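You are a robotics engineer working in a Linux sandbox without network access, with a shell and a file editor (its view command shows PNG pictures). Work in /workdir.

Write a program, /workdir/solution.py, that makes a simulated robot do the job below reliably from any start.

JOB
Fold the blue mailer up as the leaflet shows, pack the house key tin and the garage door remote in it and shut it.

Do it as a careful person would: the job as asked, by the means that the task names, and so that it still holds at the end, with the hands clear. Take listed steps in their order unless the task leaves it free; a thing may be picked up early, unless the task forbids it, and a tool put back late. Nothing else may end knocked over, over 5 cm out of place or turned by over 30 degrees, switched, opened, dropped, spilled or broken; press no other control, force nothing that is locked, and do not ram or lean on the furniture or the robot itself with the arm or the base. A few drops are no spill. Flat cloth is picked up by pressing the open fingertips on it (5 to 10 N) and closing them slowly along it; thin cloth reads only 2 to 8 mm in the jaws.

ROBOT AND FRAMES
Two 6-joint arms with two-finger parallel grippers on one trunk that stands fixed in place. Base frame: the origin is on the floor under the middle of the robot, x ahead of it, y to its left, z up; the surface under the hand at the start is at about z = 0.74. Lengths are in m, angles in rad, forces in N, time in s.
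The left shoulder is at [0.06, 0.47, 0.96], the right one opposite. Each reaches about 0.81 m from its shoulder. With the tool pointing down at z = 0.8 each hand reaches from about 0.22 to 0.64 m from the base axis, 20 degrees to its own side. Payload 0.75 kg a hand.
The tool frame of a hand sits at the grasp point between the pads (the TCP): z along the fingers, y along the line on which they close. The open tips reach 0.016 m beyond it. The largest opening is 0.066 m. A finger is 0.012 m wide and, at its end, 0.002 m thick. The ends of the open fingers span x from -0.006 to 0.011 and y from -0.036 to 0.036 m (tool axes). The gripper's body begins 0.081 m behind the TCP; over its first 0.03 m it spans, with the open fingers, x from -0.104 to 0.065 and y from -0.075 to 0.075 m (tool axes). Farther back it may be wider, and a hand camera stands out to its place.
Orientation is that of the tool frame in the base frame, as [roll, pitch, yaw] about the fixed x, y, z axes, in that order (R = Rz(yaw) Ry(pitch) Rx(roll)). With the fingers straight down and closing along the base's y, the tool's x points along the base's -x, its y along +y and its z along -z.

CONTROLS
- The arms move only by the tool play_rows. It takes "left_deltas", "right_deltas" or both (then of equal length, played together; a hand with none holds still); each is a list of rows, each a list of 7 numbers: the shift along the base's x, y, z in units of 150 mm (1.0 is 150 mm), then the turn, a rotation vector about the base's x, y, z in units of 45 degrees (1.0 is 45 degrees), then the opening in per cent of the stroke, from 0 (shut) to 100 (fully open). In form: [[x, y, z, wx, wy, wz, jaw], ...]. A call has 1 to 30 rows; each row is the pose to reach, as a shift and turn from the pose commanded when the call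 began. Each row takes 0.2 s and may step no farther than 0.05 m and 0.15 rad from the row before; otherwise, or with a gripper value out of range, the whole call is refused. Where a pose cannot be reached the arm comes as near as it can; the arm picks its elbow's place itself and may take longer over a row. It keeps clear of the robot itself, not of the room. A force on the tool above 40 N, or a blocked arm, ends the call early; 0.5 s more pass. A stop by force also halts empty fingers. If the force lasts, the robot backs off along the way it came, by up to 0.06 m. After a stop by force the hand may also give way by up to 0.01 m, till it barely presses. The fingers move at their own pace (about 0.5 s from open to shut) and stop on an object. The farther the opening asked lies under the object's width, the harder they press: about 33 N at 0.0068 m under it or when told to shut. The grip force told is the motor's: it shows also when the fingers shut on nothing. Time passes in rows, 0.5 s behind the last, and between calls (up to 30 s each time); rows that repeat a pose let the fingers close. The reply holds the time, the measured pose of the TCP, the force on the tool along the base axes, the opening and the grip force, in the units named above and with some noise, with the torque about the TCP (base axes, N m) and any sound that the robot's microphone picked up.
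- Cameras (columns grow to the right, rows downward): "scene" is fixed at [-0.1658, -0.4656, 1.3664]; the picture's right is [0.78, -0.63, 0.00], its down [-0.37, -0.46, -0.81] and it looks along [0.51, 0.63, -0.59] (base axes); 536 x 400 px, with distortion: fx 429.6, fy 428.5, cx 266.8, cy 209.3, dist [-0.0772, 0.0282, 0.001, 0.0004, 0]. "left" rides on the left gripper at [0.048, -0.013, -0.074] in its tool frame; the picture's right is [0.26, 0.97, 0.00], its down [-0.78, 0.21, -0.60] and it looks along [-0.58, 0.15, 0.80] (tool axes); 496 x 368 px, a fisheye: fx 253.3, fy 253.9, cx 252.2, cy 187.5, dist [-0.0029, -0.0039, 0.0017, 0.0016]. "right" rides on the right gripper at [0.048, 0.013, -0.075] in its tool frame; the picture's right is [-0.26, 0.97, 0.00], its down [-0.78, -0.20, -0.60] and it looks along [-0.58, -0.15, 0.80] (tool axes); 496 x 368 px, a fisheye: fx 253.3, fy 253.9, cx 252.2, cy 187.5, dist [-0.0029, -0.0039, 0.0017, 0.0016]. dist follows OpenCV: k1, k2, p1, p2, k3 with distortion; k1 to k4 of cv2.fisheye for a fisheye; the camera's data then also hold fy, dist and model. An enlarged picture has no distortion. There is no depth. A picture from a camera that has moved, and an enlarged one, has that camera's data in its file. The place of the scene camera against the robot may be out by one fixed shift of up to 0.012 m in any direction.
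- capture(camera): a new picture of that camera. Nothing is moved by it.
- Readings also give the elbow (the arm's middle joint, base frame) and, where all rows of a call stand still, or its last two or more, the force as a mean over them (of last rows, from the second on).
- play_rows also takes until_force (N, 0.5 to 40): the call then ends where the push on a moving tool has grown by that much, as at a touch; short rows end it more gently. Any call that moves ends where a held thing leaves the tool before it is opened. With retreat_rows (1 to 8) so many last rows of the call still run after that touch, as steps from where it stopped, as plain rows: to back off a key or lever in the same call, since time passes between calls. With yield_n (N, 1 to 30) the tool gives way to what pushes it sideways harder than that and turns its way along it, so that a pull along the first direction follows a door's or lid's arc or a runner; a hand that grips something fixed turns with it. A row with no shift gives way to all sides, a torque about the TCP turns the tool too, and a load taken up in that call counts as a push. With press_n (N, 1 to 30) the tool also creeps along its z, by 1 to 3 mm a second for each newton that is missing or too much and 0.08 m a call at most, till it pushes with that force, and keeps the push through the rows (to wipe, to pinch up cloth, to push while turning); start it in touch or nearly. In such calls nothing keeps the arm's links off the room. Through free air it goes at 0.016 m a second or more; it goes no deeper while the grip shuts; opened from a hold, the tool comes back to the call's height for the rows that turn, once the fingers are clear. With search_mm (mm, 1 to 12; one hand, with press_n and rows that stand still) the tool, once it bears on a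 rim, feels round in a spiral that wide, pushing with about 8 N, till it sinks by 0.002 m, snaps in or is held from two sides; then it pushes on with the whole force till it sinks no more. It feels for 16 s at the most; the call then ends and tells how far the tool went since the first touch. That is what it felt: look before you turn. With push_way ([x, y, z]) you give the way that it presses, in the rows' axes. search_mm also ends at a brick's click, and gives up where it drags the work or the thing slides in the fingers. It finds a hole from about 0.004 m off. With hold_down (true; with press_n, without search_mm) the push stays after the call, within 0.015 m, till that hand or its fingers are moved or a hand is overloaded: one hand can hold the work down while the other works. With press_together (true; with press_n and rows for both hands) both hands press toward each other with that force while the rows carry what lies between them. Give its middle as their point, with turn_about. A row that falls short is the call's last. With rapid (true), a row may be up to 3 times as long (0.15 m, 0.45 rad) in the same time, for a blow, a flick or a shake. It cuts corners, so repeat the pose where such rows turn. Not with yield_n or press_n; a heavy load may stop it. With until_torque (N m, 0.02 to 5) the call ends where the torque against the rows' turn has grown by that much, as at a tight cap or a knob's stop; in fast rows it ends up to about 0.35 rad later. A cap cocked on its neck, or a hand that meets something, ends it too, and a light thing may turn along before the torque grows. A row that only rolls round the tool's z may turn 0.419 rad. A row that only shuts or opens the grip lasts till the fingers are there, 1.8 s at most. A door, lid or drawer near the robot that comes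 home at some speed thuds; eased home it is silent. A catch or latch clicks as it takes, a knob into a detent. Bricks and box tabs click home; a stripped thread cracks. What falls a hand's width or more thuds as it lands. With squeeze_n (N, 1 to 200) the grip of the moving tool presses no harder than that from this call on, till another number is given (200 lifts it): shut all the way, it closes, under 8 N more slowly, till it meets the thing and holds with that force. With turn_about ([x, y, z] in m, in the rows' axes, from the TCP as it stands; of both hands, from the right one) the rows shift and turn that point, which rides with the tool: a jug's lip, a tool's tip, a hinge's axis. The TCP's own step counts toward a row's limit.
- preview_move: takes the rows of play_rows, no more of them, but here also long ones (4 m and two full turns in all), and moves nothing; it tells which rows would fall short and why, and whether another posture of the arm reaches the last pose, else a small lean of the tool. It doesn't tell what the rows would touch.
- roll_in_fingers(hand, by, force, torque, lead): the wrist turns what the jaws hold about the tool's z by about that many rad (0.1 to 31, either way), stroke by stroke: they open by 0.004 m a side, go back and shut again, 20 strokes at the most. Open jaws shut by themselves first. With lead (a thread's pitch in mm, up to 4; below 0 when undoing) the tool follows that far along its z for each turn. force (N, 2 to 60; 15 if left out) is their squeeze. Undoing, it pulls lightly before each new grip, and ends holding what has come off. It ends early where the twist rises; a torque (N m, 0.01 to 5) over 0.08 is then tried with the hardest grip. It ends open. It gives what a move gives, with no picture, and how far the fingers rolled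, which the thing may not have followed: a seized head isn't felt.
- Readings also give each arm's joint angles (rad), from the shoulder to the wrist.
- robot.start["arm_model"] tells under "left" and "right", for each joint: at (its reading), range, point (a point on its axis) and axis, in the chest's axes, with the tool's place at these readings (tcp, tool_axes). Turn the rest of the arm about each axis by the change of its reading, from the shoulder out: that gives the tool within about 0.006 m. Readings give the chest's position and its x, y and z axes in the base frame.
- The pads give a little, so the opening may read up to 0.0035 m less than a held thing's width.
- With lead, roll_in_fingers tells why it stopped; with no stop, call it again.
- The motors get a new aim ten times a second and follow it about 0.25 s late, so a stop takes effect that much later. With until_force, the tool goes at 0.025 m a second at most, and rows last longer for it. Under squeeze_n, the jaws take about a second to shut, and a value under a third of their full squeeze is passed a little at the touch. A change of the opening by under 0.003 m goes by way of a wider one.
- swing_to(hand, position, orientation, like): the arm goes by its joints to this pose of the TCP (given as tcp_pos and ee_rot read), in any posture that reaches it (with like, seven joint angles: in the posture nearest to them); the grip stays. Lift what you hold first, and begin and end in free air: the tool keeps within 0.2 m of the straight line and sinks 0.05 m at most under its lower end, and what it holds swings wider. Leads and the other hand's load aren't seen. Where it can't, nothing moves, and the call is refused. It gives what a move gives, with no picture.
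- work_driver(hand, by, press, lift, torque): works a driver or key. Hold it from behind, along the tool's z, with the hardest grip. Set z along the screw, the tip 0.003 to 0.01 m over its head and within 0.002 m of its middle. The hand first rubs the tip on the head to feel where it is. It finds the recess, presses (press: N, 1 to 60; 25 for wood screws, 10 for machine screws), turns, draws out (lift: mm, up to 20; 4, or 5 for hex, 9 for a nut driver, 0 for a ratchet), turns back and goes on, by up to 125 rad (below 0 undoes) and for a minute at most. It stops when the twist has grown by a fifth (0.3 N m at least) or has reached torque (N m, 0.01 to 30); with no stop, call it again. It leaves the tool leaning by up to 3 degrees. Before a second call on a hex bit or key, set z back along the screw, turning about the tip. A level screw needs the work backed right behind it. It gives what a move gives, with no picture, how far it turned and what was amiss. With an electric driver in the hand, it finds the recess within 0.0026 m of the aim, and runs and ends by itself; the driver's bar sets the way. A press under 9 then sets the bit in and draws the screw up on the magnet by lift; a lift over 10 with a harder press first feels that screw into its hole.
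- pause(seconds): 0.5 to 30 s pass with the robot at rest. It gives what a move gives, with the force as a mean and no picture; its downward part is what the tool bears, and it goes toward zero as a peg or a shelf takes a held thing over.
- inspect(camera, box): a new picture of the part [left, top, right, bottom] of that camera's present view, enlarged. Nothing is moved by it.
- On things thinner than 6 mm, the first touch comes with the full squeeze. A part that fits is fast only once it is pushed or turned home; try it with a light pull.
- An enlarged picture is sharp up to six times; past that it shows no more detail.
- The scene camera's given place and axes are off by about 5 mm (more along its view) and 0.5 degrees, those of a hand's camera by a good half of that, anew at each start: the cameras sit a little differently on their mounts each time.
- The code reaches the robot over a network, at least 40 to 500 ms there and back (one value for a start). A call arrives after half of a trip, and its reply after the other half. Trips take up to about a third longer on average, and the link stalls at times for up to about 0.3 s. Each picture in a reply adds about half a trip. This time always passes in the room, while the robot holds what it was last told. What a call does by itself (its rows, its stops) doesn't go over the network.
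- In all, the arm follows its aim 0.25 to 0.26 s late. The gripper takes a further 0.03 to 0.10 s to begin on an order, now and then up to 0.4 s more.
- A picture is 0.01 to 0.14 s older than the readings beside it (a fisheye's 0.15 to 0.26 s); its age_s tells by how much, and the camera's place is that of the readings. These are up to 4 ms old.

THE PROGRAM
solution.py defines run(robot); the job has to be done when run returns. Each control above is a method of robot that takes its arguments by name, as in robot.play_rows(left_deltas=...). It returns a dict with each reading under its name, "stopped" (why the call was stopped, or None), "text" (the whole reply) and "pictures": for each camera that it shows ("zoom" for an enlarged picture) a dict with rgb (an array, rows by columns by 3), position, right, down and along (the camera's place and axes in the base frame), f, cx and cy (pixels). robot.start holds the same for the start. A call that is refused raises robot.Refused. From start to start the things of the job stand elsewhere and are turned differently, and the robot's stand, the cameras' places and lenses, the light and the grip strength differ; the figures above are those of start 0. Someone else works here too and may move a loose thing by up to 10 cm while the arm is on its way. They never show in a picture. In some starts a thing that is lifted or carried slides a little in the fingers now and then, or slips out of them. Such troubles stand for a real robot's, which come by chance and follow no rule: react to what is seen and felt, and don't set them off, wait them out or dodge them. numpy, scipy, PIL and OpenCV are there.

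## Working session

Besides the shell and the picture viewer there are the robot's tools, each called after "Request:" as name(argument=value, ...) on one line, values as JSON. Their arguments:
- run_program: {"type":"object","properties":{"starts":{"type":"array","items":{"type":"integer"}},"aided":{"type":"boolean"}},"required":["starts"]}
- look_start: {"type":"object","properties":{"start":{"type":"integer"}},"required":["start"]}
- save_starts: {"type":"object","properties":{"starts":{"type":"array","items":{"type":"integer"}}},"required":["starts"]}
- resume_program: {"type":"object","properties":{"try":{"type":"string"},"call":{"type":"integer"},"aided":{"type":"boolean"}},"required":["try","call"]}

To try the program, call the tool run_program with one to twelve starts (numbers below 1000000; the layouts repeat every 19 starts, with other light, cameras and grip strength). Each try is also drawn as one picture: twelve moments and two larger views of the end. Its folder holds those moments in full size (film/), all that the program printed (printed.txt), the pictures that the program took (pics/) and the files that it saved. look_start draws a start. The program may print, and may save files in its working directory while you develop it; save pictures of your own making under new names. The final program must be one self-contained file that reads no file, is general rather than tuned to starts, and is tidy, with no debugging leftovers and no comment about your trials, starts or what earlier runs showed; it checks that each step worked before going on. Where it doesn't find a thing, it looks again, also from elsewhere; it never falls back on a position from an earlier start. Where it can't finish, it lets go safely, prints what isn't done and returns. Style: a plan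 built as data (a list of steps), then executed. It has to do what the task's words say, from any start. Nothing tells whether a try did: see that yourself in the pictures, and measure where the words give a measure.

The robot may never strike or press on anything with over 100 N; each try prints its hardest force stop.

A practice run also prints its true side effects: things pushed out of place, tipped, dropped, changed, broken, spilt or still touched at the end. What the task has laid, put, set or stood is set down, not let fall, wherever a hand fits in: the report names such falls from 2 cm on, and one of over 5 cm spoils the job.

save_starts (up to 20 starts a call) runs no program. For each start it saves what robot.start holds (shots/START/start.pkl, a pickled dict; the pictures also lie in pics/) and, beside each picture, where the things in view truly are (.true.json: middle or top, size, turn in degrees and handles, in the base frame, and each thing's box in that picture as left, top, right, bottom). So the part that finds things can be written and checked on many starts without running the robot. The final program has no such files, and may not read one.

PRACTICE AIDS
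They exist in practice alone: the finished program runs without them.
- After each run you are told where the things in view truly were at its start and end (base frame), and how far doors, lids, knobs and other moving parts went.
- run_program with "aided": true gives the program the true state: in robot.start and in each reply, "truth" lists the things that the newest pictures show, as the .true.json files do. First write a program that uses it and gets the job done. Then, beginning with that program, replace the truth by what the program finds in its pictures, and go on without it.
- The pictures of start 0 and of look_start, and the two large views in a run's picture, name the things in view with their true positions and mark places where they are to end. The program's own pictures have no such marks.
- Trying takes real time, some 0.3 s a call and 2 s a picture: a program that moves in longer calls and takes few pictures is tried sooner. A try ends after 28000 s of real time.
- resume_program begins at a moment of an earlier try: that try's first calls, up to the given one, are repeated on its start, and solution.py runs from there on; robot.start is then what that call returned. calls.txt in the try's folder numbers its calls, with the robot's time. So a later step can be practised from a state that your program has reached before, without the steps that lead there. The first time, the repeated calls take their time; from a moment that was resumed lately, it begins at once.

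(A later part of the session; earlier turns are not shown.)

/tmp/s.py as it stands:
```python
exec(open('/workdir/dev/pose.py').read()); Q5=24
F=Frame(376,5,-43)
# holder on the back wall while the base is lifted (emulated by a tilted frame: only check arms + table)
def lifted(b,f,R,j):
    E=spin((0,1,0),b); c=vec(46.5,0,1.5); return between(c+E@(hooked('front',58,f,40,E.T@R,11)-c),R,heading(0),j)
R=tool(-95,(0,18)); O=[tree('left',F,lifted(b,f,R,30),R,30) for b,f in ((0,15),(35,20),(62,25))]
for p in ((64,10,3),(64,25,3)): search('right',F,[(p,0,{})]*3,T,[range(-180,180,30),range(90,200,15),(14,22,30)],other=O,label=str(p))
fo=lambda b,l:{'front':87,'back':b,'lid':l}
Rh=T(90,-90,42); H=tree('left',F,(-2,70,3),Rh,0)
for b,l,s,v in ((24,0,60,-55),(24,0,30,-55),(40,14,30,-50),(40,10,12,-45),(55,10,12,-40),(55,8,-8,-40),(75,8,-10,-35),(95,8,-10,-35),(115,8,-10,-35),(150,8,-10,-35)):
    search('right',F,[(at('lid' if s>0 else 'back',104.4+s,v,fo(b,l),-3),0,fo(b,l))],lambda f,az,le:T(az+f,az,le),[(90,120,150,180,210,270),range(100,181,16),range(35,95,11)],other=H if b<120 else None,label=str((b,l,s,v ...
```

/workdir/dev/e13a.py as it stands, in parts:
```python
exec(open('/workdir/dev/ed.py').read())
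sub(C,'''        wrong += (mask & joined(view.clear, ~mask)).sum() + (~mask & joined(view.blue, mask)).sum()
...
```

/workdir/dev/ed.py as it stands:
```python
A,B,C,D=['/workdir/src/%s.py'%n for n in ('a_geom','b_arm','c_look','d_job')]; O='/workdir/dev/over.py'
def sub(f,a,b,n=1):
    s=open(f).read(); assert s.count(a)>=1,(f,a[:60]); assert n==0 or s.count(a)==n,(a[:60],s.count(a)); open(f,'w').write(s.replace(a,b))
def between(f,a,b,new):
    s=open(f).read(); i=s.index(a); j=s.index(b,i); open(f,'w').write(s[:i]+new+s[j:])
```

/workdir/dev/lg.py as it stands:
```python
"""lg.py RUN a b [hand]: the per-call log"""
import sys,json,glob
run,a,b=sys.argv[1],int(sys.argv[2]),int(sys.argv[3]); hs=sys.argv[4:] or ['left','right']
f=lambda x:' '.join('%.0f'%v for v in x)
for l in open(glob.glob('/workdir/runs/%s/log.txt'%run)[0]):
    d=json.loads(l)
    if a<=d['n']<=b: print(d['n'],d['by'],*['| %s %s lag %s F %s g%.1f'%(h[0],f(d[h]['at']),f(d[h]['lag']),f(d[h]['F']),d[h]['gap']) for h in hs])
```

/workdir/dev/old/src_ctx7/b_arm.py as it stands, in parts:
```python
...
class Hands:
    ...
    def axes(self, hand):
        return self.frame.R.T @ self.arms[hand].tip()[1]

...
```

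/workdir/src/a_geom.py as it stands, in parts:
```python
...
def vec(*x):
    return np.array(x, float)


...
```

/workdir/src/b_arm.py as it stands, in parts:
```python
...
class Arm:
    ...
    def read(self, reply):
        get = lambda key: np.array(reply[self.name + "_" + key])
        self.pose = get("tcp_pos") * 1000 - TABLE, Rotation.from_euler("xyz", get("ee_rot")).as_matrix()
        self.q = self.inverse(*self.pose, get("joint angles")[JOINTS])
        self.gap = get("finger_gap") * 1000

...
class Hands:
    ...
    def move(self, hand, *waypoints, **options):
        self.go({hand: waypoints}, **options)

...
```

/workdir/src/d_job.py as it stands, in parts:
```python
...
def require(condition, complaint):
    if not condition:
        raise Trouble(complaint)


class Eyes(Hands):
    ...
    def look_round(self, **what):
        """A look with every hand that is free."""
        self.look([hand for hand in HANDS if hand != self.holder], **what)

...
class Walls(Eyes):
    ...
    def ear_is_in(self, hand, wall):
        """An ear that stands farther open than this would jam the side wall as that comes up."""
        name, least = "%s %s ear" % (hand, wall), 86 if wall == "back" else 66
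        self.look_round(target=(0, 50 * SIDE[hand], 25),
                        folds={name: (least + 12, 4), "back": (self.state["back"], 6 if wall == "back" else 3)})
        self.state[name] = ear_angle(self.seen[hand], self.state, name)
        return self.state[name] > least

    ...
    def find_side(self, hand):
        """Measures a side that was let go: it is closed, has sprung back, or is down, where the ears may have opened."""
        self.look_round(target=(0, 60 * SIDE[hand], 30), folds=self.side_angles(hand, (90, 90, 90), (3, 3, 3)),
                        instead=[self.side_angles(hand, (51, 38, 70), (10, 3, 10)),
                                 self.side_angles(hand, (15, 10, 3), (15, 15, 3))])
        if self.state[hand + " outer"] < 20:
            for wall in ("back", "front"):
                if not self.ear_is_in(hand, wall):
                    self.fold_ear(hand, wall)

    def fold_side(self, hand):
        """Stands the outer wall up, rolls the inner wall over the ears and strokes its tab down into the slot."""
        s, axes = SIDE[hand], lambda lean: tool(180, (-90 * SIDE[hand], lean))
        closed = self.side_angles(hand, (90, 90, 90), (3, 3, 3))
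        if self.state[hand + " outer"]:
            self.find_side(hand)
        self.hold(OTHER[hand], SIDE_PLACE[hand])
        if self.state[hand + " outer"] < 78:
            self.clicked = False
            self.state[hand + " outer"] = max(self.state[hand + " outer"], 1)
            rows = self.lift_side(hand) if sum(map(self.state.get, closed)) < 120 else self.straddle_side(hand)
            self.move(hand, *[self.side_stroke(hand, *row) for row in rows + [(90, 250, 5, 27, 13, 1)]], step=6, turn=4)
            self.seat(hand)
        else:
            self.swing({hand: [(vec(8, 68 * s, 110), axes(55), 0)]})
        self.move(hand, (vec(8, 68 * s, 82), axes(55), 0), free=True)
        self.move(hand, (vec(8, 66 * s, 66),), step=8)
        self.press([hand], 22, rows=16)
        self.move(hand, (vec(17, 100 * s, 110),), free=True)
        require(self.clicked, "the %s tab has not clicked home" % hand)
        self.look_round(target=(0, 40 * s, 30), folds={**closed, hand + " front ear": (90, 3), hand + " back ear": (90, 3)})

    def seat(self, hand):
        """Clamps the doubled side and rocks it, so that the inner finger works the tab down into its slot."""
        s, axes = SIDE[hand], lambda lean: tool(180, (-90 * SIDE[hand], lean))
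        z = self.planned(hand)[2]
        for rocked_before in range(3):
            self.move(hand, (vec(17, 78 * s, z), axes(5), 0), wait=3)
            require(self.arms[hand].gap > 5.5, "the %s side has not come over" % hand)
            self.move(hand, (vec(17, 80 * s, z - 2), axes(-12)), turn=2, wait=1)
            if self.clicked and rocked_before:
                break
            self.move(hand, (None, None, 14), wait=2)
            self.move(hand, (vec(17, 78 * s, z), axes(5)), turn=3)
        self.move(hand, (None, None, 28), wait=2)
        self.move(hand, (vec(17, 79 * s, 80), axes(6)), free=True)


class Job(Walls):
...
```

```bash
cd /workdir && ls runs/080_start111/film runs/080_start111/*.png; sed -n 1,3p runs/080_start111/calls.txt | cut -c1-200; sed -n '258,272p' runs/080_start111/calls.txt | cut -c1-160; cat dev/inject.py
```

```text
runs/080_start111/film.png
runs/080_start111/z292_fail9.png
runs/080_start111/z346_fail9.png
runs/080_start111/z400_fail9.png
runs/080_start111/z454_fail9.png

runs/080_start111/film:
00_0s.png
01_34s.png
02_80s.png
03_104s.png
04_135s.png
05_190s.png
06_238s.png
07_350s.png
08_431s.png
09_533s.png
10_732s.png
11_808s.png
1 1.1 s pause
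2 3.3 s play_rows
3 8.8 s play_rows
258 471.7 s play_rows
259 472.9 s pause
260 473.0 s capture
261 473.2 s capture
262 474.5 s pause
263 478.0 s play_rows
264 480.2 s play_rows
265 481.6 s play_rows
266 483.8 s play_rows
267 486.0 s play_rows
268 492.0 s play_rows
269 494.1 s play_rows
270 495.5 s play_rows
271 498.1 s play_rows
272 499.6 s play_rows
FAIL={57:'D',58:'F',59:'G',60:'D',61:'F',62:'G'}
def inject(s,case):
    if FAIL.get(VAR)==case and not s.dry and not getattr(s,'inj',0): s.inj=1; raise Trouble('injected '+case)
def clamp_wing(s,hand):
    if hand=='left': inject(s,'D')
    return Job.clamp_wing(s,hand)
def together(s,*a,**k):
    if getattr(s,'at_step',0)==14: inject(s,'F')
    return Job.together(s,*a,**k)
def shut(s):
    inject(s,'G'); return Job.shut(s)
Dev.clamp_wing,Dev.together,Dev.shut=clamp_wing,together,shut
```

```bash
cd /workdir && python3 dev/lg.py 082_start111 552 568; echo; python3 dev/lg.py 080_start111 252 261; sed -n '1,3p' runs/082_start111/calls.txt; grep -n "" runs/082_start111/calls.txt | sed -n '556,570p'; ls runs/082_start111/pics | head -5;  ls runs/082_start111/pics | wc -l
```

```text
552 aside | l -49 46 34 lag -0 -2 -1 F -1 2 1 g1.5 | r -62 -299 206 lag 1 0 6 F 5 3 0 g66.0
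553 hold | l -47 48 36 lag 1 0 -0 F 0 -2 0 g1.5 | r -62 -300 205 lag -0 -1 -0 F 3 2 0 g66.0
554 hold | l -47 47 34 lag 0 1 0 F -0 0 2 g1.5 | r -52 -303 205 lag -1 -1 -0 F 3 1 -1 g66.0
555 hold | l -46 47 34 lag 0 1 1 F -2 6 6 g1.5 | r -52 -303 205 lag -1 -1 -0 F 4 2 -1 g66.0
556 hold | l -46 47 34 lag 0 1 1 F -2 4 5 g1.5 | r -62 -103 165 lag -2 1 -5 F -3 -4 -0 g66.0
557 hold | l -46 47 34 lag 0 1 1 F -2 4 5 g1.5 | r -62 -102 165 lag 0 1 0 F -3 -3 1 g66.0
560 fold_ear | l -48 46 34 lag 1 -0 1 F -2 4 4 g1.5 | r -98 -136 66 lag -0 -2 2 F 0 0 1 g0.0
561 fold_ear | l -48 46 34 lag 1 -0 1 F -1 3 5 g1.5 | r -92 -106 33 lag -1 1 0 F -3 -3 2 g0.0
562 fold_ear | l -48 46 34 lag 1 -0 1 F -2 4 6 g1.5 | r -85 -87 16 lag 1 -0 -2 F -2 -1 2 g0.0
563 fold_ear | l -40 48 33 lag 9 2 0 F 1 7 11 g4.4 | r -16 -62 23 lag 10 -7 5 F -4 -14 14 g0.0
564 fold_ear | l -45 45 33 lag 4 -2 0 F 0 2 7 g2.0 | r -19 -137 40 lag -1 0 -3 F 3 2 -3 g0.0
565 fold_ear | l -45 45 33 lag 4 -2 0 F 0 2 7 g1.9 | r -55 -152 168 lag 5 2 3 F 1 1 -3 g66.0
566 fold_ear | l -45 45 33 lag 4 -2 0 F -0 -0 6 g1.9 | r -54 -152 169 lag 1 -0 1 F 1 0 -3 g66.0

252 f | l -48 45 35 lag -1 -1 1 F -3 2 3 g1.8 | r -54 -154 169 lag -0 -0 -0 F 4 3 -1 g65.9
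253 fold_ear | l -48 45 35 lag -1 -1 1 F -1 1 4 g1.8 | r -99 -137 64 lag -1 -3 1 F 1 -0 1 g0.0
254 fold_ear | l -48 45 35 lag -1 -1 1 F -1 1 3 g1.8 | r -91 -104 34 lag -0 2 1 F -2 -1 3 g0.0
255 fold_ear | l -48 45 35 lag -1 -1 1 F -2 1 3 g1.8 | r -87 -88 16 lag -1 -1 -2 F -1 -3 2 g0.0
256 fold_ear | l -46 46 35 lag 0 -0 0 F -2 2 4 g1.8 | r -27 -57 15 lag -1 -2 -3 F -2 -5 3 g0.0
257 fold_ear | l -46 46 35 lag 0 -0 0 F -0 1 4 g1.8 | r -20 -138 39 lag -2 -1 -4 F 3 2 -4 g0.0
258 fold_ear | l -46 46 35 lag 0 -0 0 F -0 1 4 g1.8 | r -56 -152 167 lag 4 3 2 F -0 -0 -2 g65.9
259 fold_ear | l -46 46 35 lag 0 -0 0 F -1 1 3 g1.8 | r -54 -151 168 lag 1 1 1 F -0 -1 -3 g65.9
1 1.1 s pause
2 3.3 s play_rows
3 8.8 s play_rows
556:556 901.4 s play_rows
557:557 902.5 s pause
558:558 902.6 s capture
559:559 902.8 s capture
560:560 906.6 s play_rows
561:561 907.9 s play_rows
562:562 909.2 s play_rows
563:563 914.1 s play_rows
564:564 917.3 s play_rows
565:565 920.2 s play_rows
566:566 921.3 s pause
567:567 921.4 s capture
568:568 921.6 s capture
569:569 925.4 s play_rows
570:570 925.5 s inspect
459_left.json
459_left.png
460_right.json
460_right.png
463_left.json
188
```

```bash
cd /workdir && ls runs/082_start111/pics | grep png | tr '\n' ' '; echo; ls runs/080_start111/pics | grep png | tr '\n' ' '; cat dev/mont.py; sed -n 1,60p src/c_look.py
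```

```text
459_left.png 460_right.png 463_left.png 464_right.png 467_left.png 468_right.png 471_right.png 472_left.png 481_left.png 482_right.png 498_left.png 499_right.png 502_left.png 503_right.png 505_zoom.png 507_zoom.png 509_zoom.png 511_zoom.png 513_zoom.png 518_zoom.png 530_left.png 531_right.png 534_left.png 535_right.png 538_left.png 539_right.png 542_left.png 543_right.png 546_right.png 547_left.png 557_left.png 558_right.png 560_zoom.png 562_zoom.png 564_zoom.png 566_zoom.png 568_zoom.png 572_zoom.png 584_left.png 585_right.png 588_left.png 589_right.png 593_left.png 594_right.png 597_left.png 598_right.png 601_right.png 602_left.png 611_left.png 612_right.png 620_left.png 621_right.png 623_zoom.png 625_zoom.png 628_zoom.png 630_zoom.png 632_zoom.png 636_zoom.png 648_left.png 649_right.png 652_left.png 653_right.png 656_left.png 657_right.png 660_left.png 661_right.png 664_right.png 665_left.png 675_left.png 676_right.png 678_zoom.png 680_zoom.png 682_zoom.png 684_zoom.png 686_zoom.png 690_zoom.png 702_left.png 703_right.png 706_left.png 707_right.png 710_left.png 711_right.png 715_left.png 716_right.png 719_right.png 720_left.png 729_left.png 730_right.png 732_zoom.png 734_zoom.png 736_zoom.png 738_zoom.png 740_zoom.png 744_zoom.png 
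000_left.png 000_right.png 000_scene.png 006_left.png 009_left.png 011_left.png 014_left.png 016_left.png 019_left.png 021_left.png 027_right.png 030_right.png 032_right.png 035_right.png 037_right.png 040_right.png 042_right.png 047_left.png 050_left.png 052_left.png 055_left.png 062_left.png 071_right.png 073_right.png 076_right.png 078_right.png 081_right.png 084_right.png 086_right.png 093_right.png 103_left.png 104_right.png 117_left.png 118_right.png 130_left.png 131_right.png 145_left.png 146_right.png 171_left.png 172_right.png 176_left.png 177_right.png 181_left.png 182_right.png 192_left.png 193_right.png 211_left.png 212_right.png 221_left.png 222_right.png 238_left.png 239_right.png 249_left.png 250_right.png 256_left.png 257_right.png 261_right.png 262_left.png 271_left.png 272_right.png 288_left.png 289_right.png 299_left.png 300_right.png 332_left.png 333_right.png 334_zoom.png 343_left.png 344_right.png 347_right.png 348_left.png 358_left.png 359_right.png 388_left.png 389_right.png 390_zoom.png 400_left.png 401_right.png 404_right.png 405_left.png 414_left.png 415_right.png 445_left.png 446_right.png 447_zoom.png 456_left.png 457_right.png 460_right.png 461_left.png 471_left.png 472_right.png 501_left.png 502_right.png 503_zoom.png import sys,glob
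from PIL import Image, ImageDraw
cols=int(sys.argv[1]); sc=float(sys.argv[2]); fs=[]
for a in sys.argv[3:]: fs+=sorted(glob.glob(a))
ims=[Image.open(f).convert('RGB') for f in fs]
W=int(max(i.size[0] for i in ims)*sc);H=int(max(i.size[1] for i in ims)*sc)
M=Image.new('RGB',(W*cols,H*((len(ims)+cols-1)//cols)))
for j,(f,im) in enumerate(zip(fs,ims)):
    im=im.resize((int(im.size[0]*sc),int(im.size[1]*sc)),Image.LANCZOS); ImageDraw.Draw(im).text((3,3),f.split('/')[-1][:-4],fill=(255,255,0))
    M.paste(im,((j%cols)*W,(j//cols)*H))
M.save('/workdir/pics/m0.png')


# ---------------------------------------------------------------- pictures

class View:
    """A picture of a hand's camera with the joint readings at which it was taken."""

    def __init__(self, arm, picture):
        p, R = camera_pose(picture)
        R = R @ arm.seat[1].T
        self.arm, self.q, self.lens = arm, arm.inverse(p - R @ arm.seat[0], R, arm.q), picture
        self.rgb = cv2.GaussianBlur(picture["rgb"].astype("f4"), (0, 0), 0.7)
        red, blue = self.rgb[..., 0], self.rgb[..., 2]
        self.tint = blue - red - 0.1 * (blue + red)
        self.blue = self.tint > 6
        wood = (red - blue > 12 + 0.12 * (red + blue)) & (red > 0.38 * np.percentile(red, 95))
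        self.clear = wood | (self.rgb.min(2) > 105) & (self.tint < 0)
        self.votes = cv2.resize(self.blue * np.float32(1) - self.clear, None, fx=0.5, fy=0.5,
                                interpolation=cv2.INTER_AREA)

    def camera(self):
        arm = self.arm
        p, R = arm.forward(self.q + arm.bias)
        return p + R @ (arm.seat[0] + arm.mount[:3]), R @ rodrigues(arm.mount[3:]) @ arm.seat[1]

    def project(self, points):
        p, R = self.camera()
        d, lens = (points - p) @ R, self.lens
        r = np.maximum(np.hypot(d[..., 0], d[..., 1]), 1e-6)
        angle = np.minimum(np.arctan2(r, d[..., 2]), 1.7)
        scale = angle * np.polyval([*lens["dist"][::-1], 1], np.minimum(angle, 1.3) ** 2) / r
        return d[..., :2] * scale[..., None] * (lens["f"], lens["fy"]) + (lens["cx"], lens["cy"])

    def sample(self, image, pixels, outside=0):
        return map_coordinates(image.astype("f4"), [pixels[..., 1], pixels[..., 0]], order=1, cval=outside)

    def flatten(self, image, xs, ys, origin, axes=np.eye(3)):
        """The image as it lies on the xy plane of the given axes; rows go with x."""
        pixels = self.project(origin + xs[:, None, None] * axes[:, 0] + ys[:, None] * axes[:, 1]).astype("f4")
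        return cv2.remap(image.astype("f4"), pixels[..., 0], pixels[..., 1], cv2.INTER_LINEAR)


def rim_samples(step=5.0):
    """Points round each panel on the flat blank: panel, place, outward direction, and whether it is mid-edge."""
    rows = []
    for index, (_, _, _, outline) in enumerate(PANELS.values()):
        corners = np.array(outline, float)
        turn = np.sign(cv2.contourArea(corners.astype("f4"), True))
        for a, b in zip(corners, np.roll(corners, -1, 0)):
            length = np.linalg.norm(b - a)
            n, out = int(np.ceil(length / step)), turn * vec(b[1] - a[1], a[0] - b[0]) / length
            rows += [(index, *(a + (b - a) * k / n), 0, *out, 0, k > 0) for k in range(n)]
    rows = np.array(rows)
    return rows[:, 0].astype(int), rows[:, 1:4], rows[:, 4:7], rows[:, 7] > 0


RIM_PANEL, RIM, RIM_OUT, RIM_MID = rim_samples()
RIM_STARTS = np.flatnonzero(np.diff(RIM_PANEL)) + 1
```

```bash
cd /workdir && python3 dev/mont.py 2 1.3 runs/080_start111/pics/299_left.png runs/080_start111/pics/300_right.png runs/080_start111/pics/332_left.png runs/080_start111/pics/333_right.png runs/082_start111/pics/620_left.png runs/082_start111/pics/621_right.png
```

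```text
(no output)
```

View /workdir/pics/m0.png

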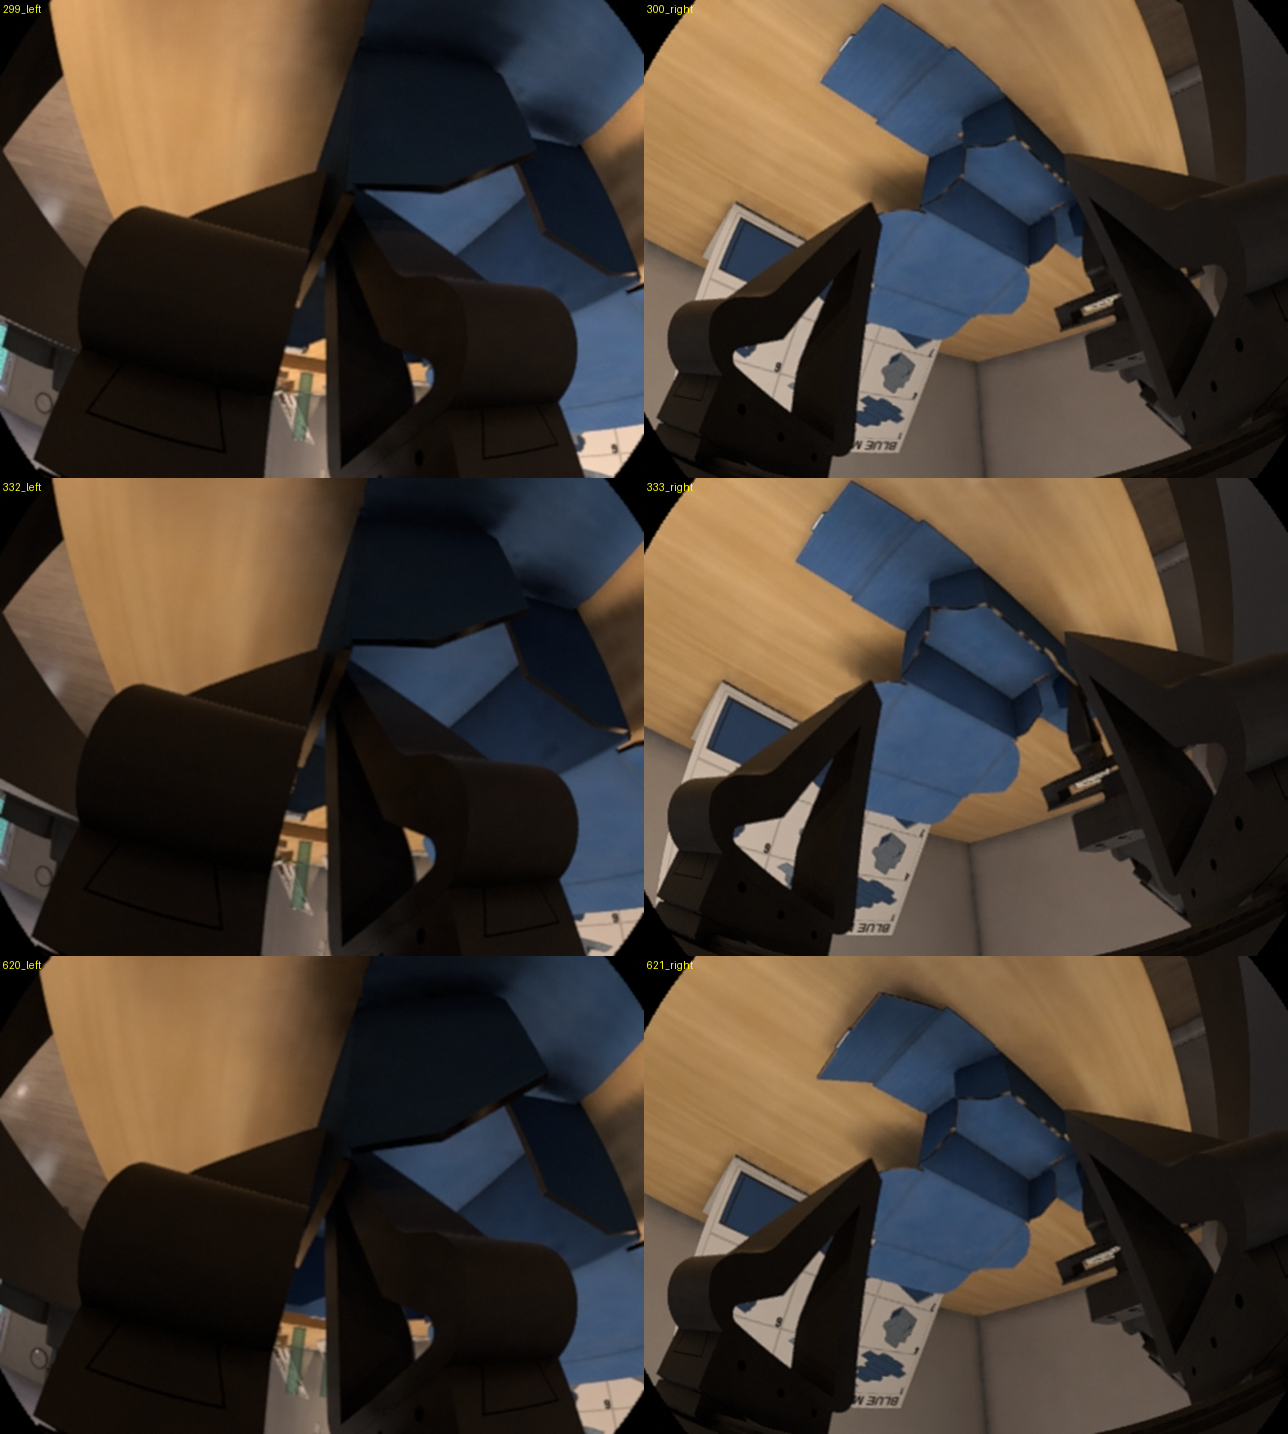

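```bash
cd /workdir && python3 - <<'E'
exec(open('/workdir/dev/ed.py').read())
sub(D,'''            require(self.arms[hand].gap > 5.5, "the %s side has not come over" % hand)
''','''            if not (doubled := self.arms[hand].gap > 5.5):
                break
''')
sub(D,'''        self.move(hand, (vec(17, 79 * s, 80), axes(6)), free=True)
''','''        self.move(hand, (vec(17, 79 * s, 80), axes(6)), free=True)
        require(doubled, "the %s side has not come over" % hand)
''')
sub(D,'86 if wall == "back" else 66','86 if wall == "back" else 66')
sub(D,'"""Measures a side that was let go: it is closed, has sprung back, or is down, where the ears may have opened."""',
      '"""Measures a side that was let go: closed, sprung back, or down, in which case its ears may have opened."""')
sub(D,'''        self.look_round(target=(0, 40 * s, 30), folds={**closed, hand + " front ear": (90, 3), hand + " back ear": (90, 3)})
''','''        ears = {hand + " front ear": (90, 3), hand + " back ear": (90, 3)}
        self.look_round(target=(0, 40 * s, 30), folds={**closed, **ears})
''')
E
awk 'length>120' src/*.py; ./mk 'RESUME=("080_start111",8)' 'STOP=11' 'ENDS=(9,10)'; python3 dev/dry.py 255 | tail -3; rm -f dev.txt
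```

```text
== 9 fold_side
== 10 fold_side
time 462 s, 210 calls
```

Request:
resume_program(try="080_start111", call=252, aided=true)

```text
start 111: the program ran to its end; ended at 669 s after 132 calls; force stops 0; side effects: keybox front is still touched; picture: runs/083_start111/film.png
truly, at the start (base frame, m): blue mailer middle [0.407, 0.115, 0.742], turned -139.0 degrees; house key tin middle [0.452, 0.313, 0.748], turned -60.0 degrees; blue mailer inside top [0.409, 0.112, 0.743], turned -139.0 degrees; garage door remote middle [0.322, -0.259, 0.748], turned -159.0 degrees; blue mailer front wall middle [0.357, 0.172, 0.742], turned to -0.0 degrees (shut 90.0, open 0.0); blue mailer left front ear middle [0.433, 0.237, 0.742], turned to -0.0 degrees (shut 90.0, open 0.0); blue mailer left outer wall middle [0.491, 0.189, 0.742], turned to -0.0 degrees (shut 90.0, open 0.0); blue mailer right front ear middle [0.283, 0.105, 0.742], turned to -0.0 degrees (shut 90.0, open 0.0); blue mailer left wall top middle [0.516, 0.211, 0.742], turned to -0.0 degrees (shut 90.0, open 0.0); blue mailer right lid wing middle [0.435, -0.058, 0.742], turned to -0.0 degrees (shut 90.0, open 0.0); blue mailer right back ear middle [0.38, -0.006, 0.742], turned to -0.0 degrees (shut 90.0, open 0.0); blue mailer right inner wall middle [0.274, -0.001, 0.742], turned to -0.0 degrees (shut 90.0, open 0.0); blue mailer right outer wall middle [0.322, 0.041, 0.742], turned to -0.0 degrees (shut 90.0, open 0.0); blue mailer back wall middle [0.457, 0.058, 0.742], turned to -0.0 degrees (shut 90.0, open 0.0); blue mailer right wall top middle [0.298, 0.02, 0.742], turned to -0.0 degrees (shut 90.0, open 0.0); blue mailer left inner wall middle [0.539, 0.231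, 0.742], turned to -0.0 degrees (shut 90.0, open 0.0)
truly, at the end (base frame, m): blue mailer middle [0.365, -0.039, 0.788], turned -99.0 degrees; house key tin middle [0.418, 0.42, 0.748], turned -10.0 degrees; blue mailer inside top [0.369, -0.04, 0.79], turned -99.0 degrees; garage door remote middle [0.38, -0.301, 0.748], turned -170.0 degrees; blue mailer front wall middle [0.32, -0.031, 0.817], turned to 90.2 degrees (shut 90.0, open 0.0); blue mailer right inner wall middle [0.353, -0.114, 0.819], turned to 90.7 degrees (shut 90.0, open 0.0); blue mailer right wall top middle [0.353, -0.118, 0.847], turned to 88.6 degrees (shut 90.0, open 0.0); blue mailer right outer wall middle [0.352, -0.121, 0.818], turned to 89.5 degrees (shut 90.0, open 0.0); blue mailer right back ear middle [0.382, -0.123, 0.818], turned to 89.6 degrees (shut 90.0, open 0.0); blue mailer back wall middle [0.415, -0.047, 0.817], turned to 82.6 degrees (shut 90.0, open 0.0); blue mailer left inner wall middle [0.378, 0.037, 0.818], turned to 89.1 degrees (shut 90.0, open 0.0); blue mailer left wall top middle [0.379, 0.04, 0.846], turned to 90.2 degrees (shut 90.0, open 0.0); blue mailer left outer wall middle [0.379, 0.044, 0.817], turned to 89.5 degrees (shut 90.0, open 0.0); blue mailer right lid wing middle [0.444, -0.146, 0.864], turned to -0.7 degrees (shut 90.0, open 0.0); blue mailer lid middle [0.459, -0.054, 0.864], turned to -57.6 degrees (shut 90.0, open 0.0); blue mailer left back ear middle [0.408, 0.035, 0.817], turned to 89.4 degrees (shut 90.0, open 0.0)
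truly, parts that move: blue mailer front wall turns from 90 (shut) to 0 (open) degrees: -0 at the start, -0.1 to 155.8 on the way, 90.2 at the end; blue mailer left front ear turns from 90 (shut) to 0 (open) degrees: -0 at the start, -91.6 to 148.9 on the way, 89.4 at the end; blue mailer left outer wall turns from 90 (shut) to 0 (open) degrees: -0 at the start, -2 to 90.6 on the way, 89.5 at the end; blue mailer right front ear turns from 90 (shut) to 0 (open) degrees: -0 at the start, -60.2 to 151.3 on the way, 89.4 at the end; blue mailer left wall top turns from 90 (shut) to 0 (open) degrees: -0 at the start, -0 to 90.2 on the way, 90.2 at the end; blue mailer right lid wing turns from 90 (shut) to 0 (open) degrees: -0 at the start, -1.3 to 3.9 on the way, -0.7 at the end; blue mailer right back ear turns from 90 (shut) to 0 (open) degrees: -0 at the start, -39.8 to 172 on the way, 89.6 at the end; blue mailer right inner wall turns from 90 (shut) to 0 (open) degrees: -0 at the start, -0 to 111.3 on the way, 90.7 at the end
Could not fold the right side: the right side has not come over
t 668.7
```

```bash
cd /workdir; cut -c1-200 runs/083_start111/dev.txt; python3 dev/lg.py 083_start111 263 273; python3 dev/mont.py 3 0.9 runs/083_start111/z*.png
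```

```text
== 8 fold_ear #253 t456
#262 v31 fold_ear m0.01 376 23 5 RBE=108(99)
   ear 76 true 78
== 9 fold_side #263 t476
!! Trouble('the right side has not come over') [('fold_side', 1153), ('seat', 1179), ('require', 774)]
#274 TRUE fail9 back=82 front=90 LBE=99 LFE=74 lid=-58 RBE=95 RFE=72
== 9 fold_side #283 t512
#287 v32 find_side m0.16 378 19 5 RBE=108(95) RT=90(1) RI=90(1)
#287 v33 find_side m0.09 379 18 6 RBE=108(95) RO=-1 RT=38(1) RI=72(1)
#287 v34 find_side m0.02 380 18 6 RBE=108(95) RO=1 RT=-3
#291 v35 find_side m0.02 380 18 6 back=82
   ear 104 true 95
#295 v36 find_side m0.02 380 18 6 RBE=103(95)
   ear 76 true 72
#299 v37 hold m0.02 380 18 6 RBE=104(95)
#303 v38 hold m0.01 379 19 6 RBE=104(95)
#313 v39 hold m0.01 378 24 5 RBE=104(95)
   sound #322 click
#336 v40 fold_side m0.01 374 20 3
#337 TRUE end9 RFE=89 RI=91 RO=90 RT=89
== 10 fold_side #338 t593
#344 v41 hold m0.02 374 20 3
#348 v42 hold m0.01 373 20 3
#358 v43 hold m0.01 373 12 -11
   sound #367 click
#381 v44 fold_side m0.01 374 14 -10
#382 TRUE end10 LFE=89 LI=89 LO=90 LT=90 RBE=90
263 f | l -48 46 34 lag 0 -0 0 F -1 1 4 g1.8 | r -58 -151 169 lag 1 0 2 F 1 -0 -2 g65.6
264 lift_side | l -48 45 34 lag 0 -0 0 F -0 1 4 g1.8 | r -77 -167 112 lag -2 -2 2 F 1 0 1 g0.0
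265 lift_side | l -47 63 59 lag 1 0 -0 F 2 -4 -3 g2.4 | r -77 -167 112 lag -0 -0 -0 F 0 -1 2 g0.0
266 lift_side | l -47 63 60 lag 2 0 0 F 2 -2 -3 g2.4 | r -74 -160 63 lag 2 -0 1 F -3 -1 2 g0.0
267 lift_side | l -47 64 60 lag 1 0 0 F 2 -3 -2 g2.4 | r 14 -158 58 lag -2 -0 -4 F -4 -1 2 g0.0
268 lift_side | l -45 43 42 lag 3 -3 7 F -3 7 12 g2.4 | r 15 -150 63 lag -2 0 -6 F -2 0 -1 g0.0
269 fold_side | l -45 42 42 lag 4 -4 7 F -3 5 11 g2.4 | r 14 -69 49 lag -3 -2 -7 F -5 -4 1 g45.0
270 fold_side | l -45 42 42 lag 4 -4 7 F -2 5 12 g2.4 | r 16 -75 14 lag -2 -2 -7 F 1 0 2 g26.6
271 seat | l -45 42 42 lag 3 -4 7 F -3 7 12 g2.4 | r 13 -81 10 lag -4 -3 -10 F 1 0 9 g2.5
272 seat | l -45 41 42 lag 4 -4 7 F -1 5 11 g2.4 | r 14 -82 10 lag -3 -4 -10 F 1 1 1 g28.5
273 seat | l -45 41 42 lag 4 -4 7 F -1 6 10 g2.4 | r 14 -83 67 lag -3 -4 -13 F 1 2 -2 g28.5
```

View /workdir/pics/m0.png

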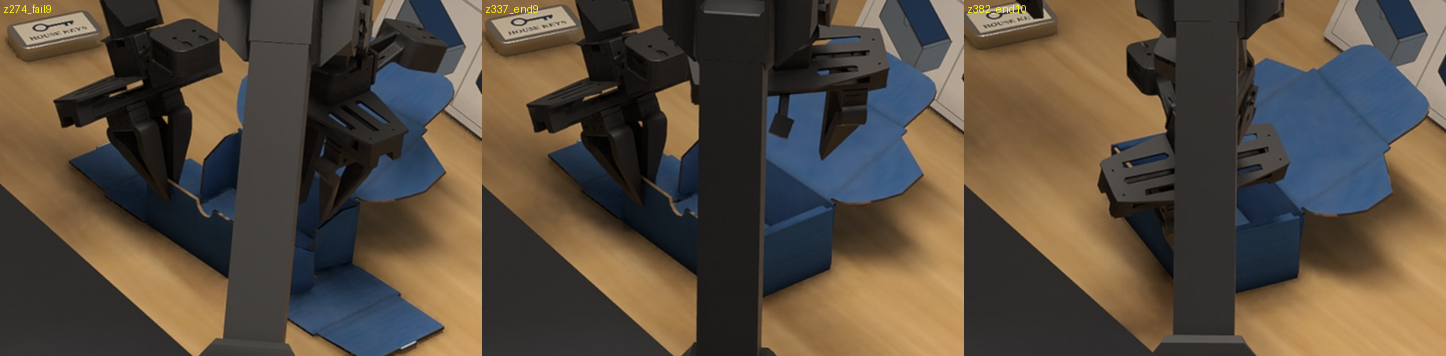

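```bash
cd /workdir && ./mk && python3 dev/dry.py 255 | tail -2; rm -f dev.txt; ./mk final && cp solution.py final_084.py && rm -rf src_084 && cp -r src src_084 && python3 -c "import ast;ast.parse(open('solution.py').read())" && (python3 -m pyflakes solution.py 2>&1 | head -5); wc -l solution.py
```

```text
== 16 square_up
time 736 s, 333 calls
python3.13: No module named pyflakes
1544 solution.py
```

Request:
run_program(starts=[112,113,114,115,116,117,118,119,120,121,122,123])

```text
start 112: the program ran to its end; ended at 869 s after 443 calls; force stops 0; side effects: none; picture: runs/084_start112/film.png
truly, at the start (base frame, m): blue mailer middle [0.387, 0.031, 0.741], turned -63.0 degrees; house key tin middle [0.507, 0.363, 0.748], turned -81.0 degrees; blue mailer inside top [0.391, 0.032, 0.743], turned -63.0 degrees; garage door remote middle [0.356, -0.316, 0.748], turned 147.0 degrees; blue mailer right front ear middle [0.368, -0.092, 0.741], turned to -0.0 degrees (shut 90.0, open 0.0); blue mailer right inner wall middle [0.468, -0.126, 0.741], turned to -0.0 degrees (shut 90.0, open 0.0); blue mailer right wall top middle [0.454, -0.098, 0.741], turned to -0.0 degrees (shut 90.0, open 0.0); blue mailer right outer wall middle [0.439, -0.069, 0.741], turned to -0.0 degrees (shut 90.0, open 0.0); blue mailer front wall middle [0.321, -0.004, 0.741], turned to 0.0 degrees (shut 90.0, open 0.0); blue mailer right back ear middle [0.499, -0.024, 0.741], turned to 0.0 degrees (shut 90.0, open 0.0); blue mailer left wall top middle [0.321, 0.159, 0.741], turned to -0.0 degrees (shut 90.0, open 0.0); blue mailer left outer wall middle [0.336, 0.131, 0.741], turned to -0.0 degrees (shut 90.0, open 0.0); blue mailer left inner wall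 middle [0.306, 0.187, 0.741], turned to -0.0 degrees (shut 90.0, open 0.0); tube vase middle [0.445, -0.455, 0.818], turned -90.0 degrees; blue mailer left front ear middle [0.276, 0.085, 0.741], turned to -0.0 degrees (shut 90.0, open 0.0); blue mailer left back ear middle [0.407, 0.153, 0.741], turned to 0.0 degrees (shut 90.0, open 0.0)
truly, at the end (base frame, m): blue mailer middle [0.391, 0.012, 0.741], turned -96.0 degrees; house key tin middle [0.388, 0.008, 0.751], turned -96.0 degrees; blue mailer inside top [0.395, 0.012, 0.743], turned -96.0 degrees; garage door remote middle [0.384, 0.002, 0.767], turned -95.0 degrees; blue mailer right wall top middle [0.383, -0.068, 0.799], turned to 92.7 degrees (shut 90.0, open 0.0); blue mailer right front ear middle [0.356, -0.065, 0.769], turned to 89.4 degrees (shut 90.0, open 0.0); blue mailer right outer wall middle [0.382, -0.071, 0.771], turned to 89.5 degrees (shut 90.0, open 0.0); blue mailer left wall top middle [0.4, 0.092, 0.799], turned to 92.2 degrees (shut 90.0, open 0.0); blue mailer right inner wall middle [0.383, -0.064, 0.771], turned to 86.6 degrees (shut 90.0, open 0.0); blue mailer right lid wing middle [0.386, -0.055, 0.777], turned to 103.2 degrees (shut 90.0, open 0.0); blue mailer right back ear middle [0.408, -0.07, 0.768], turned to 89.4 degrees (shut 90.0, open 0.0); blue mailer left outer wall middle [0.4, 0.095, 0.771], turned to 89.5 degrees (shut 90.0, open 0.0); blue mailer left inner wall middle [0.4, 0.088, 0.771], turned to 87.0 degrees (shut 90.0, open 0.0); blue mailer left front ear middle [0.373, 0.095, 0.769], turned to 89.4 degrees (shut 90.0, open 0.0); blue mailer left lid wing middle [0.4, 0.079, 0.777], turned to 103.3 degrees (shut 90.0, open 0.0); blue mailer lid middle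 [0.392, 0.012, 0.797], turned to 91.7 degrees (shut 90.0, open 0.0)
truly, parts that move: blue mailer right front ear turns from 90 (shut) to 0 (open) degrees: -0 at the start, -88.6 to 149.3 on the way, 89.4 at the end; blue mailer right inner wall turns from 90 (shut) to 0 (open) degrees: -0 at the start, -0 to 111 on the way, 86.6 at the end; blue mailer right wall top turns from 90 (shut) to 0 (open) degrees: -0 at the start, -0 to 94.2 on the way, 92.7 at the end; blue mailer right outer wall turns from 90 (shut) to 0 (open) degrees: -0 at the start, -1.5 to 90.6 on the way, 89.5 at the end; blue mailer front wall turns from 90 (shut) to 0 (open) degrees: 0 at the start, -0.5 to 155.7 on the way, 89.2 at the end; blue mailer right back ear turns from 90 (shut) to 0 (open) degrees: 0 at the start, -52.6 to 172 on the way, 89.4 at the end; blue mailer left wall top turns from 90 (shut) to 0 (open) degrees: -0 at the start, -0 to 95.5 on the way, 92.2 at the end; blue mailer left outer wall turns from 90 (shut) to 0 (open) degrees: -0 at the start, -0 to 90.6 on the way, 89.5 at the end

start 113: the program ran to its end; ended at 878 s after 458 calls; force stops 0; side effects: none; picture: runs/084_start113/film.png
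truly, at the start (base frame, m): blue mailer middle [0.418, 0.03, 0.741], turned -66.0 degrees; house key tin middle [0.367, 0.341, 0.748], turned 126.0 degrees; blue mailer inside top [0.422, 0.031, 0.743], turned -66.0 degrees; garage door remote middle [0.383, -0.226, 0.748], turned 14.0 degrees; blue mailer right front ear middle [0.392, -0.092, 0.741], turned to -0.0 degrees (shut 90.0, open 0.0); blue mailer front wall middle [0.35, -0.001, 0.741], turned to 0.0 degrees (shut 90.0, open 0.0); blue mailer right outer wall middle [0.465, -0.073, 0.741], turned to -0.0 degrees (shut 90.0, open 0.0); blue mailer right wall top middle [0.478, -0.102, 0.741], turned to -0.0 degrees (shut 90.0, open 0.0); blue mailer left inner wall middle [0.345, 0.19, 0.741], turned to -0.0 degrees (shut 90.0, open 0.0); blue mailer left wall top middle [0.358, 0.162, 0.741], turned to -0.0 degrees (shut 90.0, open 0.0); blue mailer right inner wall middle [0.491, -0.131, 0.741], turned to -0.0 degrees (shut 90.0, open 0.0); blue mailer left outer wall middle [0.372, 0.132, 0.741], turned to -0.0 degrees (shut 90.0, open 0.0); blue mailer left back ear middle [0.444, 0.151, 0.741], turned to 0.0 degrees (shut 90.0, open 0.0); blue mailer left front ear middle [0.31, 0.09, 0.741], turned to -0.0 degrees (shut 90.0, open 0.0); blue mailer right back ear middle [0.527, -0.031, 0.741], turned to 0.0 degrees (shut 90.0, open 0.0); blue mailer left lid wing middle [0.516, 0.176, 0.741], turned to 0.0 degrees (shut 90.0, open 0.0)
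truly, at the end (base frame, m): blue mailer middle [0.392, 0.009, 0.741], turned -93.0 degrees; house key tin middle [0.388, 0.003, 0.751], turned 88.0 degrees; blue mailer inside top [0.396, 0.008, 0.743], turned -93.0 degrees; garage door remote middle [0.385, -0.001, 0.767], turned 88.0 degrees; blue mailer right wall top middle [0.388, -0.072, 0.8], turned to 85.5 degrees (shut 90.0, open 0.0); blue mailer right front ear middle [0.362, -0.07, 0.769], turned to 89.4 degrees (shut 90.0, open 0.0); blue mailer right outer wall middle [0.388, -0.075, 0.771], turned to 89.5 degrees (shut 90.0, open 0.0); blue mailer right inner wall middle [0.388, -0.068, 0.772], turned to 93.8 degrees (shut 90.0, open 0.0); blue mailer right lid wing middle [0.391, -0.059, 0.777], turned to 103.2 degrees (shut 90.0, open 0.0); blue mailer left wall top middle [0.396, 0.089, 0.8], turned to 87.8 degrees (shut 90.0, open 0.0); blue mailer left outer wall middle [0.396, 0.092, 0.771], turned to 89.5 degrees (shut 90.0, open 0.0); blue mailer left inner wall middle [0.396, 0.085, 0.772], turned to 91.4 degrees (shut 90.0, open 0.0); blue mailer left lid wing middle [0.398, 0.076, 0.777], turned to 103.3 degrees (shut 90.0, open 0.0); blue mailer left front ear middle [0.37, 0.09, 0.769], turned to 89.4 degrees (shut 90.0, open 0.0); blue mailer lid middle [0.393, 0.009, 0.797], turned to 92.7 degrees (shut 90.0, open 0.0); blue mailer front wall middle [0.346, 0.011, 0.77], turned to 90.2 degrees (shut 90.0, open 0.0)
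truly, parts that move: blue mailer right front ear turns from 90 (shut) to 0 (open) degrees: -0 at the start, -45.5 to 152 on the way, 89.4 at the end; blue mailer front wall turns from 90 (shut) to 0 (open) degrees: 0 at the start, -1.2 to 151.6 on the way, 90.2 at the end; blue mailer right outer wall turns from 90 (shut) to 0 (open) degrees: -0 at the start, -0 to 90.6 on the way, 89.5 at the end; blue mailer right wall top turns from 90 (shut) to 0 (open) degrees: -0 at the start, -0 to 86.6 on the way, 85.5 at the end; blue mailer left inner wall turns from 90 (shut) to 0 (open) degrees: -0 at the start, -0 to 111.1 on the way, 91.4 at the end; blue mailer left wall top turns from 90 (shut) to 0 (open) degrees: -0 at the start, -0 to 88.6 on the way, 87.8 at the end; blue mailer right inner wall turns from 90 (shut) to 0 (open) degrees: -0 at the start, -0 to 111.6 on the way, 93.8 at the end; blue mailer left outer wall turns from 90 (shut) to 0 (open) degrees: -0 at the start, -2.1 to 90.6 on the way, 89.5 at the end

start 114: the program ran to its end; ended at 887 s after 481 calls; force stops 0; side effects: none; picture: runs/084_start114/film.png
truly, at the start (base frame, m): blue mailer middle [0.341, 0.083, 0.741], turned -110.0 degrees; house key tin middle [0.436, 0.399, 0.748], turned -69.0 degrees; blue mailer inside top [0.345, 0.081, 0.743], turned -110.0 degrees; garage door remote middle [0.293, -0.23, 0.748], turned 130.0 degrees; blue mailer right back ear middle [0.377, -0.036, 0.741], turned to 0.0 degrees (shut 90.0, open 0.0); blue mailer right wall top middle [0.293, -0.054, 0.741], turned to -0.0 degrees (shut 90.0, open 0.0); blue mailer right outer wall middle [0.303, -0.024, 0.741], turned to -0.0 degrees (shut 90.0, open 0.0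); blue mailer right inner wall middle [0.282, -0.084, 0.741], turned to -0.0 degrees (shut 90.0, open 0.0); blue mailer right lid wing middle [0.45, -0.055, 0.741], turned to 0.0 degrees (shut 90.0, open 0.0); blue mailer right front ear middle [0.238, 0.013, 0.741], turned to -0.0 degrees (shut 90.0, open 0.0); blue mailer back wall middle [0.412, 0.057, 0.741], turned to -0.0 degrees (shut 90.0, open 0.0); blue mailer lid middle [0.482, 0.032, 0.741], turned to -0.0 degrees (shut 90.0, open 0.0); blue mailer front wall middle [0.27, 0.108, 0.741], turned to 0.0 degrees (shut 90.0, open 0.0); blue mailer left wall top middle [0.39, 0.219, 0.741], turned to -0.0 degrees (shut 90.0, open 0.0); blue mailer left outer wall middle [0.379, 0.189, 0.741], turned to -0.0 degrees (shut 90.0, open 0.0); blue mailer left inner wall middle [0.4, 0.249, 0.741], turned to -0.0 degrees (shut 90.0, open 0.0)
truly, at the end (base frame, m): blue mailer middle [0.389, 0.0, 0.741], turned -95.0 degrees; house key tin middle [0.385, -0.002, 0.751], turned -96.0 degrees; blue mailer inside top [0.393, 0.0, 0.743], turned -95.0 degrees; garage door remote middle [0.38, -0.008, 0.767], turned 83.0 degrees; blue mailer right wall top middle [0.382, -0.08, 0.799], turned to 92.6 degrees (shut 90.0, open 0.0); blue mailer right front ear middle [0.355, -0.077, 0.769], turned to 89.4 degrees (shut 90.0, open 0.0); blue mailer right outer wall middle [0.382, -0.083, 0.771], turned to 89.5 degrees (shut 90.0, open 0.0); blue mailer right inner wall middle [0.382, -0.076, 0.771], turned to 86.7 degrees (shut 90.0, open 0.0); blue mailer right lid wing middle [0.385, -0.067, 0.777], turned to 103.2 degrees (shut 90.0, open 0.0); blue mailer left wall top middle [0.397, 0.08, 0.799], turned to 92.6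 degrees (shut 90.0, open 0.0); blue mailer right back ear middle [0.408, -0.082, 0.769], turned to 89.4 degrees (shut 90.0, open 0.0); blue mailer left outer wall middle [0.397, 0.083, 0.771], turned to 89.5 degrees (shut 90.0, open 0.0); blue mailer left inner wall middle [0.397, 0.076, 0.771], turned to 86.6 degrees (shut 90.0, open 0.0); blue mailer left front ear middle [0.37, 0.082, 0.769], turned to 89.4 degrees (shut 90.0, open 0.0); blue mailer left lid wing middle [0.398, 0.067, 0.777], turned to 103.2 degrees (shut 90.0, open 0.0); blue mailer lid middle [0.39, 0.0, 0.797], turned to 92.1 degrees (shut 90.0, open 0.0)
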